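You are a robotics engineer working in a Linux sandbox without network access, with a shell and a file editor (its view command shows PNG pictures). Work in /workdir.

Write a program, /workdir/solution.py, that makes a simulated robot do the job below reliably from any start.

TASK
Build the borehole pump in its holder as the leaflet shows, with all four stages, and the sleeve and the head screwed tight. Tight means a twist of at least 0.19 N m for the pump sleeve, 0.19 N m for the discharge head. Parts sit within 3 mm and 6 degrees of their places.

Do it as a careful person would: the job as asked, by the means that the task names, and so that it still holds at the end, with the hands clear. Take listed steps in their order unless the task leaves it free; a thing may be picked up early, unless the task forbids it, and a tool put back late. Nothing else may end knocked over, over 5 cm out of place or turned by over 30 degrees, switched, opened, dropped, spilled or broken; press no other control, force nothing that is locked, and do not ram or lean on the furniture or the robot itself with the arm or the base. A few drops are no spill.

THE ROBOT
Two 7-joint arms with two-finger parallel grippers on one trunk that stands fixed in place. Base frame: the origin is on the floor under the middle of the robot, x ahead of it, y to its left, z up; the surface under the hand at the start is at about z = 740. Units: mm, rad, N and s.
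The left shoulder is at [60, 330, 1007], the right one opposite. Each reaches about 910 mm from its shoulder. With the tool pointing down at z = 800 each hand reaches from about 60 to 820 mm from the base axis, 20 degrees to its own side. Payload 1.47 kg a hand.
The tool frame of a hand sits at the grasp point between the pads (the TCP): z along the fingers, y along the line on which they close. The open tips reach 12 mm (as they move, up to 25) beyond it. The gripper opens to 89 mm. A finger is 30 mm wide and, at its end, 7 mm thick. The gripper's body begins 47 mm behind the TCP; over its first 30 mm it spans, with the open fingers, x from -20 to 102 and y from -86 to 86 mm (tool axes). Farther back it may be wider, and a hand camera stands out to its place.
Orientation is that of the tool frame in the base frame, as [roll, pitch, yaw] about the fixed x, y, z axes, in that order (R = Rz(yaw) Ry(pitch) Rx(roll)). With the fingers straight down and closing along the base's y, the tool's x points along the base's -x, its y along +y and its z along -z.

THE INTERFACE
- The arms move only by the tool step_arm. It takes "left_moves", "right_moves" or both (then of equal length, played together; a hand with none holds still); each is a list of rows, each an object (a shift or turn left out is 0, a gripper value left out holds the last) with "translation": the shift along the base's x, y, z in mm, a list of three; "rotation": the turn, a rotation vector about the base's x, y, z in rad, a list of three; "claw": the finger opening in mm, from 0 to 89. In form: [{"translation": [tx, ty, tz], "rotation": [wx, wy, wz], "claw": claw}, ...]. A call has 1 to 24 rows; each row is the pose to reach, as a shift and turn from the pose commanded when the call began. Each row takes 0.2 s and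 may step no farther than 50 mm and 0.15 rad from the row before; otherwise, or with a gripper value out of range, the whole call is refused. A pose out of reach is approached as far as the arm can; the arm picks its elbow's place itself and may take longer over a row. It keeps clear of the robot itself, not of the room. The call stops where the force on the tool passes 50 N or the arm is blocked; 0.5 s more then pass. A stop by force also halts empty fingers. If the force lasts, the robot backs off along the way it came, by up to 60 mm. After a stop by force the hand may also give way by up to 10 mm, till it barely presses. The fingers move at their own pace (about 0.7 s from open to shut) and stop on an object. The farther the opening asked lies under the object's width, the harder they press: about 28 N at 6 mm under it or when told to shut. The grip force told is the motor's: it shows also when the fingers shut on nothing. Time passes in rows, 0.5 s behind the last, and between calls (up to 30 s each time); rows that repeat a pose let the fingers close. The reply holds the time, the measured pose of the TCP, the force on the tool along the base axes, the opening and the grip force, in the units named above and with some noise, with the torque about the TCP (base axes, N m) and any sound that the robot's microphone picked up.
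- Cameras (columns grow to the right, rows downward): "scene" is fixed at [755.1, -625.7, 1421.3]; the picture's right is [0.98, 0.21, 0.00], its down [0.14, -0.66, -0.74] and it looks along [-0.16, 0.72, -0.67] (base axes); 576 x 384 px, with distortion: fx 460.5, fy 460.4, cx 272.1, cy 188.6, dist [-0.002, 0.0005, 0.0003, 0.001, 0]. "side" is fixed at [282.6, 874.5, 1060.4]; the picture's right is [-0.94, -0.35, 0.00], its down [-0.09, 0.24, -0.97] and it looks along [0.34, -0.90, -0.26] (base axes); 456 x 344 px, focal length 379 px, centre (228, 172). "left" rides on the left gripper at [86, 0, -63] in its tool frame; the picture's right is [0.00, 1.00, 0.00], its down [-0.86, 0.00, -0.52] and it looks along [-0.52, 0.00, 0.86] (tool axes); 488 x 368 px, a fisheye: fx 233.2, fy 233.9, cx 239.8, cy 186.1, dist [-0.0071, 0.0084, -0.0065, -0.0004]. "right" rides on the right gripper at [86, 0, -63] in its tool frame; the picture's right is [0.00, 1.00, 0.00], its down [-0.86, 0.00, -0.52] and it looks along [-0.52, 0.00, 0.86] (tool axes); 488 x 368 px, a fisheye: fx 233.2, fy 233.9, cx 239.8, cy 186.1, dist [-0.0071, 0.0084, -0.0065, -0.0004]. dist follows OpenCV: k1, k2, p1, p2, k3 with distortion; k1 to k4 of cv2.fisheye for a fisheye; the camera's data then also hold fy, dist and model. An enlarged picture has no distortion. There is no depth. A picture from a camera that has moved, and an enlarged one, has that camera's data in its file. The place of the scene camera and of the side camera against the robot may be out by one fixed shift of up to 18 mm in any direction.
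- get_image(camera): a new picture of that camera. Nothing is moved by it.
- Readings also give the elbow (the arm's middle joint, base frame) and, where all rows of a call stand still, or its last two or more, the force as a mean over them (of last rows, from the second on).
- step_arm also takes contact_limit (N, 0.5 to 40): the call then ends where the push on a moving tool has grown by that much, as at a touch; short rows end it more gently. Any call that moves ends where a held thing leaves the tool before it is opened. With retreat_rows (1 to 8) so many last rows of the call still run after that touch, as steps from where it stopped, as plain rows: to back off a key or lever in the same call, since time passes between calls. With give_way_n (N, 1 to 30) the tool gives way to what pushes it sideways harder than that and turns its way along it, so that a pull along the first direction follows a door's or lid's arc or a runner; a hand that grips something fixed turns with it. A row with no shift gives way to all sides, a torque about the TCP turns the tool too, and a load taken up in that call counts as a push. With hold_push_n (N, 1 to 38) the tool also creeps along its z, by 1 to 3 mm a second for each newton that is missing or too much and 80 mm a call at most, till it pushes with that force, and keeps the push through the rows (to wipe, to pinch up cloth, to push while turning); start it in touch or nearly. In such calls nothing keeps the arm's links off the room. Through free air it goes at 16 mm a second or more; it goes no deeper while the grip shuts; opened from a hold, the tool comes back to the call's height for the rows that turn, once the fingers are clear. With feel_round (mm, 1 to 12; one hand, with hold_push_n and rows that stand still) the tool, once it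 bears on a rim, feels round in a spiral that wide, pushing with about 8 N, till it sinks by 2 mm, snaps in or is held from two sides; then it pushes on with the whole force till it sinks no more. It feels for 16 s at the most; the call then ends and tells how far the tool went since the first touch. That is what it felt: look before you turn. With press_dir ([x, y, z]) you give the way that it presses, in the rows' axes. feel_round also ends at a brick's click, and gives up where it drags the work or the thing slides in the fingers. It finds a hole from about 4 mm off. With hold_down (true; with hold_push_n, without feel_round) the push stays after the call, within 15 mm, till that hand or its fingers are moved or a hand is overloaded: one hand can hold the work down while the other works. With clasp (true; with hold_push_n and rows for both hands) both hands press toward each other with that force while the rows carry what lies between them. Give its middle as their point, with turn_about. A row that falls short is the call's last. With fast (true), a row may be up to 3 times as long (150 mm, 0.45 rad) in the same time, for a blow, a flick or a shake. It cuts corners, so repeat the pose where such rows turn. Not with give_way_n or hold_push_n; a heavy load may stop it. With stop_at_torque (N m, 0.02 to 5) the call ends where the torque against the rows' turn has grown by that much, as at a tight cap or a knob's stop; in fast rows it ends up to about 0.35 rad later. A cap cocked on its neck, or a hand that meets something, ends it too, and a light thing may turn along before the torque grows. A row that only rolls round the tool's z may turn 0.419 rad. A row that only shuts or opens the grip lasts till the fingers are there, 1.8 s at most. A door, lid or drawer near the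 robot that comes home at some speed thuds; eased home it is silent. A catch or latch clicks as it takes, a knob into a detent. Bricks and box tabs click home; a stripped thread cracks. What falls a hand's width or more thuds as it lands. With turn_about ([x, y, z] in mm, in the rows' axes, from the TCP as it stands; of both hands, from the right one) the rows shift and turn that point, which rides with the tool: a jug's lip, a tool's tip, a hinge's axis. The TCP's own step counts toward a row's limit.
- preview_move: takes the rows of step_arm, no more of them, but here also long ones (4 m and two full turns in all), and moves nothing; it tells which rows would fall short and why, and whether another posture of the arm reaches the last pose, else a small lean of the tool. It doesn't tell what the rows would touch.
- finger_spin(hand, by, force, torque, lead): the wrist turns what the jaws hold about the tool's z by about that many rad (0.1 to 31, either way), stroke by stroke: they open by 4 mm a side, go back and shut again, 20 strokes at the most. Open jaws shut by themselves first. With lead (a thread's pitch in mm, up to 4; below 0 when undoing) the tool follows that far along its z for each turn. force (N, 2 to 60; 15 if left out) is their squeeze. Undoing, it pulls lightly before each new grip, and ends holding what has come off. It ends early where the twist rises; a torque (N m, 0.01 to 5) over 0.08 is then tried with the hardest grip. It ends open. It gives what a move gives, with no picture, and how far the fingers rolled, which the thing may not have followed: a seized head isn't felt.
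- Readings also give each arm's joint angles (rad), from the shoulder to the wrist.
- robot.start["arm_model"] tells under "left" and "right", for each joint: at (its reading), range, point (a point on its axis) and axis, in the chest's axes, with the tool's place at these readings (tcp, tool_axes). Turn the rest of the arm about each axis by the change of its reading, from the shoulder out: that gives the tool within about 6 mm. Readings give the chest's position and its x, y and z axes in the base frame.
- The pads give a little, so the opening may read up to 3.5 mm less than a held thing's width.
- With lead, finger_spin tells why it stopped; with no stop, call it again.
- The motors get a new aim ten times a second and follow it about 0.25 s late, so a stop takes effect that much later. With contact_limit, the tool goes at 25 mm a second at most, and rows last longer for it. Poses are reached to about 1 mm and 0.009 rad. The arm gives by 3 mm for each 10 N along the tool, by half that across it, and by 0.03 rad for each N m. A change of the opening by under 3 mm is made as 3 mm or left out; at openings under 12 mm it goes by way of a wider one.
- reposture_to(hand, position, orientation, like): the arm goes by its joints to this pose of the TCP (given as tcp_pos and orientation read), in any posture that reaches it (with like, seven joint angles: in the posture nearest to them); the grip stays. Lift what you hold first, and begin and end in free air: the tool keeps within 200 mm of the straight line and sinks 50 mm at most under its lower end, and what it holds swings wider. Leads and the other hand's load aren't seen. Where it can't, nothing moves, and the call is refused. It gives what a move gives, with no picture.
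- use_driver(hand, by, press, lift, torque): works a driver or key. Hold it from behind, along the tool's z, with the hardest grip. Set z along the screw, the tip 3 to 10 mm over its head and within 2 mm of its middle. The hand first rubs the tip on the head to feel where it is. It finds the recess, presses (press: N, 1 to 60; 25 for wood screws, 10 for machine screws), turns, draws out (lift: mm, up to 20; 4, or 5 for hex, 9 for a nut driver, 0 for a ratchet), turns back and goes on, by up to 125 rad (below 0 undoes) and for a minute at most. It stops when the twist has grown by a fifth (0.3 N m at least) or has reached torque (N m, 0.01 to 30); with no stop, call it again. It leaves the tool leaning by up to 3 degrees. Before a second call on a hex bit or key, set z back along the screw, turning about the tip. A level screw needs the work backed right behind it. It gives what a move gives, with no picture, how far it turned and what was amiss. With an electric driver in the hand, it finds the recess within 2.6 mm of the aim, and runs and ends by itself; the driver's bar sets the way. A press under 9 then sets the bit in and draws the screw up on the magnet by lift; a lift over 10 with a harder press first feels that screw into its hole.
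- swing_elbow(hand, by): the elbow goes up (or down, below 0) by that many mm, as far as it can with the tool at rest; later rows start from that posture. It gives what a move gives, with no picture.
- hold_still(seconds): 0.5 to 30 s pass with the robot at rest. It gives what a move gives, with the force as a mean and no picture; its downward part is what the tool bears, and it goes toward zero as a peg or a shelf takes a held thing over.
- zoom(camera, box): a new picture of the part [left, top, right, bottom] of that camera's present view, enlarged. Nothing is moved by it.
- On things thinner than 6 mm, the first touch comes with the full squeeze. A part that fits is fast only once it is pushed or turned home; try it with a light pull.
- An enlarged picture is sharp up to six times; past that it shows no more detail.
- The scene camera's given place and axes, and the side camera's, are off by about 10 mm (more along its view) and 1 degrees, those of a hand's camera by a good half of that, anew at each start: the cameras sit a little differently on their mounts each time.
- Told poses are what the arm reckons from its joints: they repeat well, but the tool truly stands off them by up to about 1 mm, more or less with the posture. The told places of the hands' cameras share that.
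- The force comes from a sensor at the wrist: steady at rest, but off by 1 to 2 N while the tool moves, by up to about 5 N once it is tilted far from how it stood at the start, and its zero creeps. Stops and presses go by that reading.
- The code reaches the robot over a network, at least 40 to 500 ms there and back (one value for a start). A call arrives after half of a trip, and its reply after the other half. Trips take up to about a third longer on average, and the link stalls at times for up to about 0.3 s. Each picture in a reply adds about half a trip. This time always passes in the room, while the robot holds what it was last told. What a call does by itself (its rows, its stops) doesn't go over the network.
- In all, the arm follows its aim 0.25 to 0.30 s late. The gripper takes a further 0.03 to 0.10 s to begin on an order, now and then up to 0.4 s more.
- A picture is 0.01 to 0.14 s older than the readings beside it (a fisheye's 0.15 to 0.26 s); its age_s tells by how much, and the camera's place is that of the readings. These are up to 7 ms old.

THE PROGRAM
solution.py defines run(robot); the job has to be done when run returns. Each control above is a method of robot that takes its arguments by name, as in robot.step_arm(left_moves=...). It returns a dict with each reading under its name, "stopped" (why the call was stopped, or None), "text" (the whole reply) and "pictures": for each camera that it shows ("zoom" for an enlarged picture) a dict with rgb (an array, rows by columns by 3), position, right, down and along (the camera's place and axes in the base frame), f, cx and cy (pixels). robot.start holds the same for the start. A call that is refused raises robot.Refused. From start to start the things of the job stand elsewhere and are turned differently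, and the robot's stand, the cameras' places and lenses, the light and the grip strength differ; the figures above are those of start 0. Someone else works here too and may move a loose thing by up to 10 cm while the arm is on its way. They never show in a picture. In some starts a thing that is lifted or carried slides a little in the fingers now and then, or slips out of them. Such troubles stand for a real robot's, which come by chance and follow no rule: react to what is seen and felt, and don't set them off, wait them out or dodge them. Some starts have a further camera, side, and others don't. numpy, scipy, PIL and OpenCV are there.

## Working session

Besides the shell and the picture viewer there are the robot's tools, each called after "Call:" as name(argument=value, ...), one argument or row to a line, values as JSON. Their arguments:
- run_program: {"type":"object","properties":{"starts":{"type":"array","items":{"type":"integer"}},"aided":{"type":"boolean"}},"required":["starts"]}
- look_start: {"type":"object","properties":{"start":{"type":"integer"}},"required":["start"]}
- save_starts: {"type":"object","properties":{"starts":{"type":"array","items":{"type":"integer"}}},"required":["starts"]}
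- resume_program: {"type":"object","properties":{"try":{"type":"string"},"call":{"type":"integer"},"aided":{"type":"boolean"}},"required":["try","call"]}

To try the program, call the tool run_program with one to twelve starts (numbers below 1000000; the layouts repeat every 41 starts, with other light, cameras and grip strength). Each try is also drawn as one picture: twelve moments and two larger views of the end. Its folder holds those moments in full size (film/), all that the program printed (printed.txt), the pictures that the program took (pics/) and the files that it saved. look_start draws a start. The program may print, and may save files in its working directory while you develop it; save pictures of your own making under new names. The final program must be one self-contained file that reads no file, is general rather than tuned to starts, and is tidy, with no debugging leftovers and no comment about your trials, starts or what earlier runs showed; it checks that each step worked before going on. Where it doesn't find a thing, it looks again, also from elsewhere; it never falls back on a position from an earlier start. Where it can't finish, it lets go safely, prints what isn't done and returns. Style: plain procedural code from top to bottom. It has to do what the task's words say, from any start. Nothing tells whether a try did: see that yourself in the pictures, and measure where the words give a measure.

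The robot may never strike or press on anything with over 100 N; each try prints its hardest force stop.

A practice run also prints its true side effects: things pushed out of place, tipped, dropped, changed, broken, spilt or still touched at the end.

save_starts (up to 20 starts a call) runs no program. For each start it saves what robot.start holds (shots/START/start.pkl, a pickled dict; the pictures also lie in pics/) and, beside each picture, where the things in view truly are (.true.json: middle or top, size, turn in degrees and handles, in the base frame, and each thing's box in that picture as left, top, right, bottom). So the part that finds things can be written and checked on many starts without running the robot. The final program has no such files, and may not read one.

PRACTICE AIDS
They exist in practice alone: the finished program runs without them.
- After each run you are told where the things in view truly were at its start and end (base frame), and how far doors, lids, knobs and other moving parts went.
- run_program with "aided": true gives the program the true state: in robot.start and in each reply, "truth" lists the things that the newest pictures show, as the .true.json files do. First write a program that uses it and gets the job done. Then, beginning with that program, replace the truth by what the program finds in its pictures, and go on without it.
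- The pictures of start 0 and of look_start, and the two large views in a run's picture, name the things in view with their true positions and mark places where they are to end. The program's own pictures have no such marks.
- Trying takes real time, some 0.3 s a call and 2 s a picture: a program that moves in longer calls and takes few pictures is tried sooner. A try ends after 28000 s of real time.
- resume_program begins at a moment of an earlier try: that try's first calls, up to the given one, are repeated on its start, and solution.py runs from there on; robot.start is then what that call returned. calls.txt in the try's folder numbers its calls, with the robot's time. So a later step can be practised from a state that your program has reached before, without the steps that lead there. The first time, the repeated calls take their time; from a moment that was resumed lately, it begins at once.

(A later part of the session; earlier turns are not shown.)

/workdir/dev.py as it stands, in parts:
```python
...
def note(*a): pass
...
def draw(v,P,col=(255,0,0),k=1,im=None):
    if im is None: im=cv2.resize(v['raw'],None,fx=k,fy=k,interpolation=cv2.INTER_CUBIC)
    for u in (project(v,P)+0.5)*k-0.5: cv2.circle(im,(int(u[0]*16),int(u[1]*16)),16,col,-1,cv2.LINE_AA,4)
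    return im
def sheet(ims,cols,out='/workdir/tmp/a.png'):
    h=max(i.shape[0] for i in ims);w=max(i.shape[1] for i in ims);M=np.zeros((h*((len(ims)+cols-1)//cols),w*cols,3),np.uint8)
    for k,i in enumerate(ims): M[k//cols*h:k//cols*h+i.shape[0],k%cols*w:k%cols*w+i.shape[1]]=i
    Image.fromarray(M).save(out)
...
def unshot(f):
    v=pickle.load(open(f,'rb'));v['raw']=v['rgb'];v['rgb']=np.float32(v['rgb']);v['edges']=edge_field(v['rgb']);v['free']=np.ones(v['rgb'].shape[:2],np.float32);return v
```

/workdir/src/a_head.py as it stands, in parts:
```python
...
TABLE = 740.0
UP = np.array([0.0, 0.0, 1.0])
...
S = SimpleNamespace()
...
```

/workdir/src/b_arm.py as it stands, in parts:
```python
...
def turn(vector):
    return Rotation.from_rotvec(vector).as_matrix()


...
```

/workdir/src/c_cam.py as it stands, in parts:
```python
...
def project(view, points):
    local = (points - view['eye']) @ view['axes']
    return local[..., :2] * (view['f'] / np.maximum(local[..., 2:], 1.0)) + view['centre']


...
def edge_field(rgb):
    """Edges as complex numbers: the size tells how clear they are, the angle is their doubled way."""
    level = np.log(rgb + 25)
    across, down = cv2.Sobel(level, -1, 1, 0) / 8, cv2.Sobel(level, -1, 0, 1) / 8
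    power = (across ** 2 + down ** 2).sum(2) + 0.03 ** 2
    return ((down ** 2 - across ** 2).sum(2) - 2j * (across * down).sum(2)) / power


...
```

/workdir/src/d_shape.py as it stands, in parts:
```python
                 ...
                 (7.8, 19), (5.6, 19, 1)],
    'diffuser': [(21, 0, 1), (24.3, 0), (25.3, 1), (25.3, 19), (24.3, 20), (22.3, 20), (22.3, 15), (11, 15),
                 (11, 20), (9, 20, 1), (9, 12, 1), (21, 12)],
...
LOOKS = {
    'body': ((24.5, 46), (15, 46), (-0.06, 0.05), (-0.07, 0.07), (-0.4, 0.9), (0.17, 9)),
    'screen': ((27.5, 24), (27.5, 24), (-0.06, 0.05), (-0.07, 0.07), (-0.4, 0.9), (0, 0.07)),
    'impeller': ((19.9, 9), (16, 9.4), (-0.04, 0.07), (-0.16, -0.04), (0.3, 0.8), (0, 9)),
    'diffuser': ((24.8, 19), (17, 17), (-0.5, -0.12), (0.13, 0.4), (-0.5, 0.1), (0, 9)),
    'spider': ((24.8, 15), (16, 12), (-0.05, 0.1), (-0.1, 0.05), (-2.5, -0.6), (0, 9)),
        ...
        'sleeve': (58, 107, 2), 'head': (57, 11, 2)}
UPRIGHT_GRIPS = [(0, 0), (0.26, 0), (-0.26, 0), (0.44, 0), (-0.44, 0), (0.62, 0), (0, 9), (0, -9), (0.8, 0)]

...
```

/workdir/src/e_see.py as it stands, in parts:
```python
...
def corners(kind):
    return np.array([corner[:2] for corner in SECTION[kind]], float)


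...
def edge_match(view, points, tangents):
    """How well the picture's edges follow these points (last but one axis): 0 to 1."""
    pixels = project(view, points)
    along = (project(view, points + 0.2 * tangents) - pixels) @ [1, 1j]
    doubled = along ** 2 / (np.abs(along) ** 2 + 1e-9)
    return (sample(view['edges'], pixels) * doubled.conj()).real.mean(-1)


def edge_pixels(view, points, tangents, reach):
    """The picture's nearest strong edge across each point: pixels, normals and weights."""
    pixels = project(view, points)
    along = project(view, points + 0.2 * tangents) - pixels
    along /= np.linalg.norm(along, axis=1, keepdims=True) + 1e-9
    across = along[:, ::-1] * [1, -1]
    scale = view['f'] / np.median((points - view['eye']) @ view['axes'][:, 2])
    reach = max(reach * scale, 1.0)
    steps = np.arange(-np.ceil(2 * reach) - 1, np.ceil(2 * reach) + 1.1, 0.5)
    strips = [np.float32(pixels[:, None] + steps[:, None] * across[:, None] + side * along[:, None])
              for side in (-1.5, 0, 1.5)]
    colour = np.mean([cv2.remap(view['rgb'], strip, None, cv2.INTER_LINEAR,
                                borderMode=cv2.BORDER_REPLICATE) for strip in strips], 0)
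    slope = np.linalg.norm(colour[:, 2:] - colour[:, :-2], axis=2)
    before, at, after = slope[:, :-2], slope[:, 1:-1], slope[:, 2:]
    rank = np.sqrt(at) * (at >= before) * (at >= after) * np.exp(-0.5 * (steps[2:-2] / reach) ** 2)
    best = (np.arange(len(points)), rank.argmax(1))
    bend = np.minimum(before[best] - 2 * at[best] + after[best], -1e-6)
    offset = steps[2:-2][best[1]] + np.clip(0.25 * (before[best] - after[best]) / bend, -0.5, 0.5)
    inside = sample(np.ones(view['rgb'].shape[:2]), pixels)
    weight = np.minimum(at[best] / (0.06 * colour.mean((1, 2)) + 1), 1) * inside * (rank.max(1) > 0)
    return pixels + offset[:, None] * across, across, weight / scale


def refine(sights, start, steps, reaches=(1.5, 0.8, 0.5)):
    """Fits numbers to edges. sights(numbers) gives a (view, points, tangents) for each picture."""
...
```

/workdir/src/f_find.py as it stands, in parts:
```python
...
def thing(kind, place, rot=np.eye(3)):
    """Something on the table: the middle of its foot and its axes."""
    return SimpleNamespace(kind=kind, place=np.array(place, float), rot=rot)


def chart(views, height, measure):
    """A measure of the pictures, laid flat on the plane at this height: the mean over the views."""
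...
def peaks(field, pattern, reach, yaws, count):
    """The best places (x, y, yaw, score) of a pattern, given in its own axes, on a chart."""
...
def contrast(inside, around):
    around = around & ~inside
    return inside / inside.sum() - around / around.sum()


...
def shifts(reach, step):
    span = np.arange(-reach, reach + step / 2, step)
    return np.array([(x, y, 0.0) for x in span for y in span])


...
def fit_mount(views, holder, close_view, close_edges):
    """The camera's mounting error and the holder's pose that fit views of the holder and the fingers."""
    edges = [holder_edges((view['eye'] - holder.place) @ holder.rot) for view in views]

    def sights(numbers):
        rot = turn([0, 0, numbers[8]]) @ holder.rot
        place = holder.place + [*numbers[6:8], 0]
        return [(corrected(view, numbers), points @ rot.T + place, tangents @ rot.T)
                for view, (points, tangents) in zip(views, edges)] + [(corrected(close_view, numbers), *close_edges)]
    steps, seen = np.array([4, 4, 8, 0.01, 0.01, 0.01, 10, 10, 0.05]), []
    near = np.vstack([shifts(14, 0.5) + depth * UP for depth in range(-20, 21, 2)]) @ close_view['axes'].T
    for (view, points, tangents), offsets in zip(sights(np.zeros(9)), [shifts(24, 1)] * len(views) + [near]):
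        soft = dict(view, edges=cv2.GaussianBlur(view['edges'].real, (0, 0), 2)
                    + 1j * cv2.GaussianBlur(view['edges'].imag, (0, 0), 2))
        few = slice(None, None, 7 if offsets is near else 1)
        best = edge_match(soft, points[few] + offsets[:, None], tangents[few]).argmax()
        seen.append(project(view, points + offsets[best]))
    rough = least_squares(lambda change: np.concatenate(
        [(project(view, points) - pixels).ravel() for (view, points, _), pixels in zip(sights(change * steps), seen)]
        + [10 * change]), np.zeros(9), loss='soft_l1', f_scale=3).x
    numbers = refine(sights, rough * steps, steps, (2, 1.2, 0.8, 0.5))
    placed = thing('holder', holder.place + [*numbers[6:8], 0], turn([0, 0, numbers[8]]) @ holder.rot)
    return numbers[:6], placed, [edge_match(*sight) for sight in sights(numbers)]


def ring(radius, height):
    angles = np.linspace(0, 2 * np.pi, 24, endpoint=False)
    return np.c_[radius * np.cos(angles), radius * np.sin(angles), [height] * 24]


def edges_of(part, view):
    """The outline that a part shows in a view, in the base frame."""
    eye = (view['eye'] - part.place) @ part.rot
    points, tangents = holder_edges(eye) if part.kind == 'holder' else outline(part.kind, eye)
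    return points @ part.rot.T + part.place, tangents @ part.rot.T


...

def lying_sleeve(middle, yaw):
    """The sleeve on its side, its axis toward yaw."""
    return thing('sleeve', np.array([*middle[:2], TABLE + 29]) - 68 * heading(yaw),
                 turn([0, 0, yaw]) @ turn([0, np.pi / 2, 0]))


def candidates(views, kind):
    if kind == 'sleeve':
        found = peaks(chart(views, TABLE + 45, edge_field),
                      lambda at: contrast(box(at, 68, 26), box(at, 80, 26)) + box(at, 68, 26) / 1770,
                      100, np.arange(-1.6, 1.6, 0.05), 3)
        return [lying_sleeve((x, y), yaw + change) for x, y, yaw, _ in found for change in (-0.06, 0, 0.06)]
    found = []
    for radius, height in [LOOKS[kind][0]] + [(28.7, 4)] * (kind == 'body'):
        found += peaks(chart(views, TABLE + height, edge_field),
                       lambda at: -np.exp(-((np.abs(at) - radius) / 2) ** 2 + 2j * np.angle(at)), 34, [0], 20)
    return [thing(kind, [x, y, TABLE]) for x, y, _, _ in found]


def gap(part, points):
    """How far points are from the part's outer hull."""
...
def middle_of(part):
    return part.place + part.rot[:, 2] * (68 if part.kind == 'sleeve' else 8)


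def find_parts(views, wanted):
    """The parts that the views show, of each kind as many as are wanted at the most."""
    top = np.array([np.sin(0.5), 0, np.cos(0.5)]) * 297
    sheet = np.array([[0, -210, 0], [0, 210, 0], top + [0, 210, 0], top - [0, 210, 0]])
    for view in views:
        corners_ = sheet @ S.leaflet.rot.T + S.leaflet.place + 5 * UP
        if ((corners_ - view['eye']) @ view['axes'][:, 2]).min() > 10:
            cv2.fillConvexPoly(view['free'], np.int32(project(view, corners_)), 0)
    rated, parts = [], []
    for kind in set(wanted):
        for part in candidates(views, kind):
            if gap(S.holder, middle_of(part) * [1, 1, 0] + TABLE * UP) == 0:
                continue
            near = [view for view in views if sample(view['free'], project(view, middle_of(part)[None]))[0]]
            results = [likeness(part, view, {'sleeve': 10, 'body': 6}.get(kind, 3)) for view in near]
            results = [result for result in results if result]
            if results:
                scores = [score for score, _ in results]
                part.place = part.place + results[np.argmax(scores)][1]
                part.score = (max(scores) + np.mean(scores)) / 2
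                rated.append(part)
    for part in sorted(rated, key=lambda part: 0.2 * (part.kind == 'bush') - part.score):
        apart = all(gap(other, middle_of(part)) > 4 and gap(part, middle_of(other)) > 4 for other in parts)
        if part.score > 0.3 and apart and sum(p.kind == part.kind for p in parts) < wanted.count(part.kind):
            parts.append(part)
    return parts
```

View /workdir/tmp/a.png

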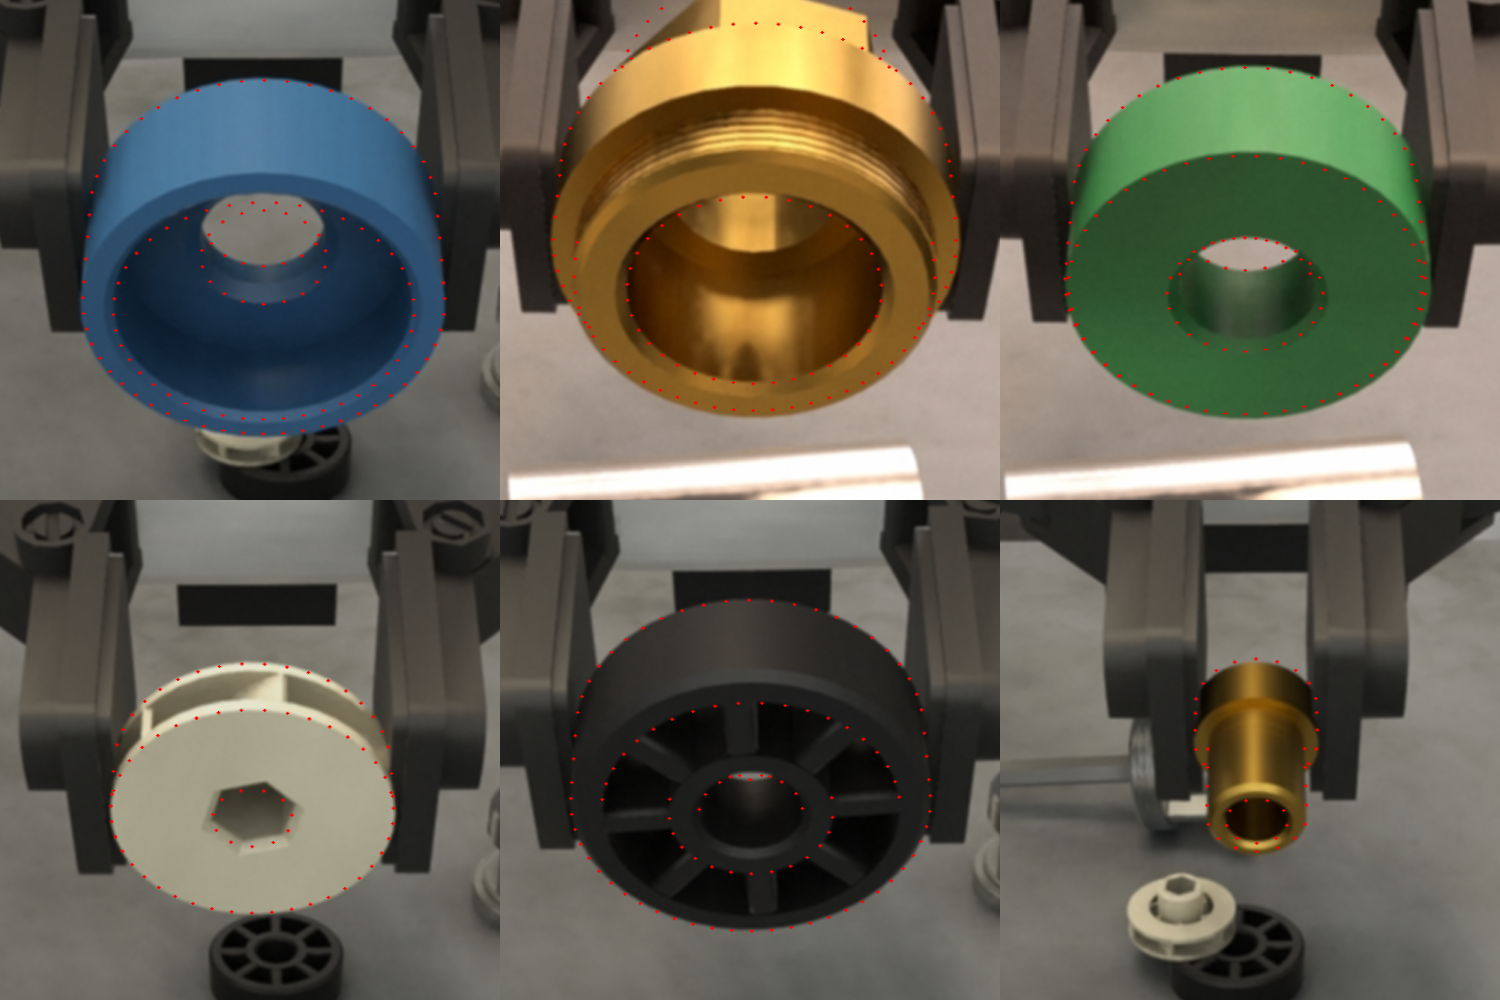

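```bash
cd /workdir && python3 - <<'E'
def sub(f,a,b,n=1):
    s=open(f).read();assert s.count(a)==n,(f,a,s.count(a));open(f,'w').write(s.replace(a,b))
sub('src/d_shape.py',"[(21, 0, 1), (24.3, 0), (25.3, 1), (25.3, 19),","[(21, 1), (22, 0, 1), (24.8, 0, 1), (25.3, 0.5), (25.3, 19),")
f='src/f_find.py'
sub(f,'''        soft = dict(view, edges=cv2.GaussianBlur(view['edges'].real, (0, 0), 2)
                    + 1j * cv2.GaussianBlur(view['edges'].imag, (0, 0), 2))
''','')
sub(f,"best = edge_match(soft, points[few]","best = edge_match(softened(view, 2), points[few]")
sub('src/e_see.py',"def edge_pixels(",'''def softened(view, blur):
    edges = view['edges']
    return dict(view, edges=cv2.GaussianBlur(edges.real, (0, 0), blur) + 1j * cv2.GaussianBlur(edges.imag, (0, 0), blur))


def edge_pixels(''')
s=open(f).read()
a=s.index('def lying_sleeve');b=s.index('def candidates')
s=s[:a]+'''def resting(kind, middle, yaw, tilt):
    """A part on the table with its middle over a point and its axis tilted toward yaw."""
    rot = turn([0, 0, yaw]) @ turn([0, tilt, 0])
    place = np.array([*middle[:2], 0]) - middle_of(thing(kind, [0, 0, 0], rot))
    place[2] = TABLE + (corners(kind) @ [np.sin(tilt), -np.cos(tilt)]).max()
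    return thing(kind, place, rot)


'''+s[b:]
s=s.replace("return [lying_sleeve((x, y), yaw + change) for x, y, yaw, _ in found for change in (-0.06, 0, 0.06)]","return [resting(kind, (x, y), yaw + change, np.pi / 2) for x, y, yaw, _ in found for change in (-0.06, 0, 0.06)]")
s=s.replace("(68 if part.kind == 'sleeve' else 8)","{'sleeve': 68, 'body': 25, 'head': 20}.get(part.kind, 11)")
a=s.index('def find_parts');b=s.index('    rated, parts = [], []')
s=s[:a]+'''def skin(part, margin=0):
    """Points round a part or the leaflet, in the base frame."""
    if part.kind == 'leaflet':
        points = np.array([(x, y, z) for x, z in ((0, 5), (142, 266)) for y in (-210, 210)])
    else:
        points = np.vstack([ring(radius + margin, height)[::2] for radius, height in corners(part.kind)])
    return part.place + points @ part.rot.T


def without(view, things):
    """The view with these things blanked out."""
    free = view['free'].copy()
    for points in [skin(other, 5) for other in things]:
        if ((points - view['eye']) @ view['axes'][:, 2]).min() > 10:
            cv2.fillConvexPoly(free, cv2.convexHull(np.int32(project(view, points))), 0)
    return dict(view, free=free)


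def find_parts(views, wanted):
    """The parts that the views show as they are laid out, of each kind as many as are wanted at the most."""
    views = [without(view, [S.leaflet]) for view in views]
'''+s[b:]
s=s.rstrip()+'''


def strays(views, kind):
    """Places where the views show something of this kind's colour that no known thing accounts for."""
    red, blue, light = LOOKS.get(kind, LOOKS['body'])[2:5]

    def measure(rgb):
        level = np.log(rgb + 5)
        tint = np.dstack([level[..., 0] - level[..., 1], level[..., 2] - level[..., 1], level[..., 1] - np.log(133)])
        off = np.abs(tint - np.clip(tint, *np.transpose([red, blue, light]))) @ [10, 10, 2]
        return np.abs(edge_field(rgb)) * cv2.dilate(np.exp(-off ** 2), np.ones((3, 3)))
    radius = corners(kind)[:, 0].max() + 4
    field = chart([without(view, [S.leaflet] + S.stack + S.parts) for view in views], TABLE + 15, measure)
    found = peaks(field, lambda at: contrast(np.abs(at) < radius, np.abs(at) < 2 * radius), 66, [0], 12)
    found = [(score / (1 + 2 * (gap(S.holder, np.array([x, y, TABLE])) < 5)), x, y) for x, y, _, score in found]
    places = []
    for score, x, y in sorted(found, reverse=True):
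        if score > 0.05 and all(np.hypot(x - place[0], y - place[1]) > 40 for place in places):
            places.append(np.array([x, y, TABLE + 15]))
            note('stray', kind, x, y, score)
    return places


def settle(part, views):
    """Fits a part's place and axis to the views. Returns how many edge points bear it out, and their share."""
    for reaches in ((3, 2), (1.2, 0.7)):
        middle, edges = middle_of(part), [edges_of(part, view) for view in views]

        def moved(numbers):
            rot = turn(part.rot[:, :2] @ numbers[3:])
            return rot, middle - rot @ middle + numbers[:3]

        def sights(numbers):
            rot, shift = moved(numbers)
            return [(view, points @ rot.T + shift, tangents @ rot.T) for view, (points, tangents) in zip(views, edges)]
        rot, shift = moved(refine(sights, np.zeros(5), [2, 2, 1, 0.1, 0.1], reaches))
        part.place, part.rot = rot @ part.place + shift, rot @ part.rot
    matches = [(len(points), edge_match(view, points, tangents))
               for view in views for points, tangents in [edges_of(part, view)]]
    return sum(count * (match - 0.3) for count, match in matches), np.mean([match for _, match in matches])


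def fit_pose(kind, middle, views):
    """A part near a point, however it lies, as views from two sides show it; None if they show none."""
    tilts = (0, LYING[kind]) if kind in ('body', 'sleeve') else np.linspace(0, np.pi, 13)
    size = np.hypot(*corners(kind).max(0) * [1, 0.6])
    soft = [softened(view, 1.2 * view['f'] / np.linalg.norm(middle - view['eye'])) for view in views]
    across, slides = np.vstack([view['axes'].T[:2] for view in views] + [0.2 * UP]), shifts(24, 2)
    tries = []
    for tilt in tilts:
        for yaw in np.linspace(0, 2 * np.pi, 1 + int(size * np.sin(tilt)), endpoint=False):
            part, score, found = resting(kind, middle, yaw, tilt), 0, []
            for view in soft:
                points, tangents = edges_of(part, view)
                matches = edge_match(view, points[::2] + (slides @ view['axes'].T)[:, None], tangents[::2])
                score += len(points) * (matches.max() - 0.1)
                found += [*slides[matches.argmax(), :2]]
            part.place = part.place + np.linalg.lstsq(across, found + [0], rcond=None)[0]
            tries.append((score, tilt, part))
    best = {tilt: part for _, tilt, part in sorted(tries, key=lambda option: option[0])}
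    (score, share), part = max([(settle(part, views), part) for part in best.values()], key=lambda fit: fit[0])
    note('pose', kind, score, share, middle_of(part), np.degrees(np.arccos(part.rot[2, 2])))
    if kind in ('screen', 'spider') and part.rot[2, 2] < 0:
        part = reversed_(part)
    return part if share > 0.42 else None


def reversed_(part):
    """The same thing, its top taken for its foot."""
    return thing(part.kind, part.place + part.rot[:, 2] * corners(part.kind)[:, 1].max(), part.rot * [1, -1, -1])
'''
open(f,'w').write(s)
sub('src/d_shape.py',"UPRIGHT_GRIPS = ","LYING = {'body': 1.69, 'bush': 1.45, 'poppet': 0.84, 'sleeve': np.pi / 2}\nUPRIGHT_GRIPS = ")
E
cat > t20.py <<'E'
from dev import *
import dev,time
dev.note=lambda *a:print('   ',*[np.round(x,2) if not isinstance(x,str) else x for x in a])
rng=np.random.default_rng(0);ims=[]
for f in sorted(glob.glob(sys.argv[1]+'/drop_*_side0.pkl')):
    V=[unshot(g) for g in (f,f.replace('side0','side1')) if os.path.exists(g)];t=V[0]['new'][0];print(f[5:],t['kind'],t['centre'],t['tilt'],len(V))
    t0=time.time();p=fit_pose(t['kind'],np.array(t['centre'])+[*rng.normal(0,6,2),0],V);print('    t',round(time.time()-t0,1))
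    for v in V: ims.append(cv2.resize(draw(v,edges_of(p,v)[0]) if p else v['raw'],(300,300)))
sheet(ims,6)
E
python3 t20.py 'runs/035*'
```

```text
035_start129/drop_10_side0.pkl spider [624.0, 689.0, 748.0] 180 2
    pose spider 108.72 0.82 [624.21 688.49 751.75] 0.22
    t 2.8
035_start129/drop_3_side0.pkl body [590.0, 291.0, 761.0] 97 2
    pose body -114.52 0.04 [585.28 280.53 759.03] 95.54
    t 2.5
035_start129/drop_5_side0.pkl screen [740.0, 242.0, 769.0] 90 2
    pose screen 62.96 0.48 [740.2  239.58 768.21] 89.52
    t 4.1
035_start130/drop_11_side0.pkl poppet [317.0, -4.0, 755.0] 48 2
    pose poppet 55.83 0.88 [320.25  -2.64 753.53] 47.89
    t 1.3
035_start130/drop_3_side0.pkl diffuser [426.0, 219.0, 750.0] 180 2
    pose diffuser 151.68 0.68 [425.17 217.97 748.64] 177.69
    t 3.5
035_start130/drop_6_side0.pkl body [405.0, 408.0, 761.0] 97 2
    pose body -112.32 0.07 [415.36 415.33 796.69] 1.47
    t 2.5
```

View /workdir/tmp/a.png

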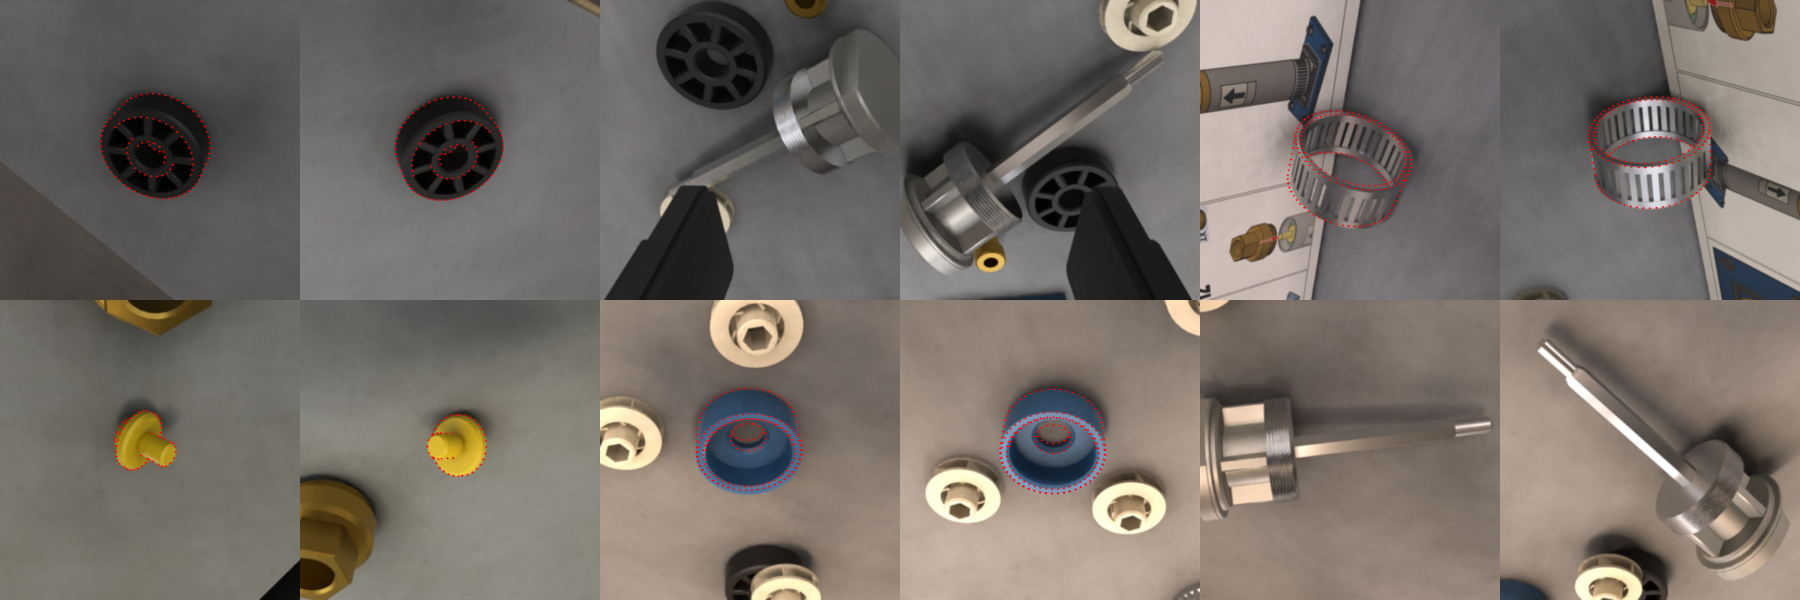

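```bash
cd /workdir && grep -h "spin" runs/032*/notes.txt runs/033*/notes.txt | cut -c1-100 | awk '{print $3,$4,$5}' | tr '\n' ';'; echo; grep -h "seated" runs/032*/notes.txt | awk '{k=$3; if(!(k in a)||$6<a[k])a[k]=$6; d=$5-$6; if(d>b[k])b[k]=d; if($7>c[k])c[k]=$7; if($4>h[k])h[k]=$4} END{for(k in a)print k,"minmatch",a[k],"maxloss",b[k],"maxfar",c[k],"maxh",h[k]}'; grep -h " lower" runs/032*/notes.txt | awk '$5>3' | cut -c1-90; grep -h " grip " runs/032*/notes.txt | awk '$4=="False"' | cut -c1-90;  grep -h " locate " runs/032*/notes.txt | awk '$4<0.5' | cut -c1-90 | tr '\n' ';'
```

```text
sleeve 14.0 None;sleeve 4.7 the;head 14.0 None;head 4.87 the;sleeve 14.0 None;sleeve 4.76 the;head 14.0 None;head 5.11 the;sleeve 14.0 None;sleeve 4.59 the;head 14.0 None;head 4.76 the;sleeve 14.0 None;sleeve 4.01 the;head 14.0 None;head 4.71 the;sleeve 14.0 None;sleeve 4.59 the;head 14.0 None;head 4.7 the;sleeve 14.0 None;sleeve 4.59 the;head 14.0 None;head 4.7 the;sleeve 14.0 None;sleeve 4.0 the;head 14.0 None;head 4.35 the;
spider minmatch 0.73 maxloss  maxfar 0.28 maxh 1.0
poppet minmatch 0.87 maxloss 0.01 maxfar 0.83 maxh 4.0
screen minmatch 0.51 maxloss 0.06 maxfar 0.58 maxh 6.0
diffuser minmatch 0.56 maxloss 0.01 maxfar 0.58 maxh 3.0
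body minmatch 0.74 maxloss  maxfar 0.53 maxh 3.0
seat minmatch 0.89 maxloss  maxfar 0.55 maxh 3.0
bush minmatch 0.7 maxloss  maxfar 0.42 maxh 2.0
head minmatch 0.7 maxloss  maxfar 0.42 maxh 2.0
impeller minmatch 0.55 maxloss 0.04 maxfar 0.8 maxh 5.0
sleeve minmatch 0.69 maxloss  maxfar 0.54 maxh 2.0
112 lower body True 6.4 [-0.05  0.25  6.4 ] [0.0, 0.1, -2.4]
682 locate sleeve 0.1 [4.2 9.  0. ];696 locate sleeve 0.31 [ 9.  -0.6  0. ];745 locate sleeve 0.45 [-8.4  6.6  0. ];755 locate sleeve 0.31 [-6.  -2.4  0. ];469 locate sleeve 0.38 [-3.6  0.6  0. ];70 locate sleeve 0.37 [-0. -0.  0.];120 locate screen 0.45 [ 0.6 -0.   0. ];574 locate sleeve 0.25 [ 0.6 -2.4  0. ];551 locate sleeve 0.48 [-3.6  3.6  0. ];652 locate sleeve 0.44 [-0.  -4.2  0. ];498 locate sleeve 0.47 [-0.   0.6  0. ];524 locate sleeve 0.3 [ 9. -0.  0.];543 locate sleeve 0.48 [-0.   1.2  0. ];528 locate sleeve 0.41 [-0.6 -0.   0. ];
```

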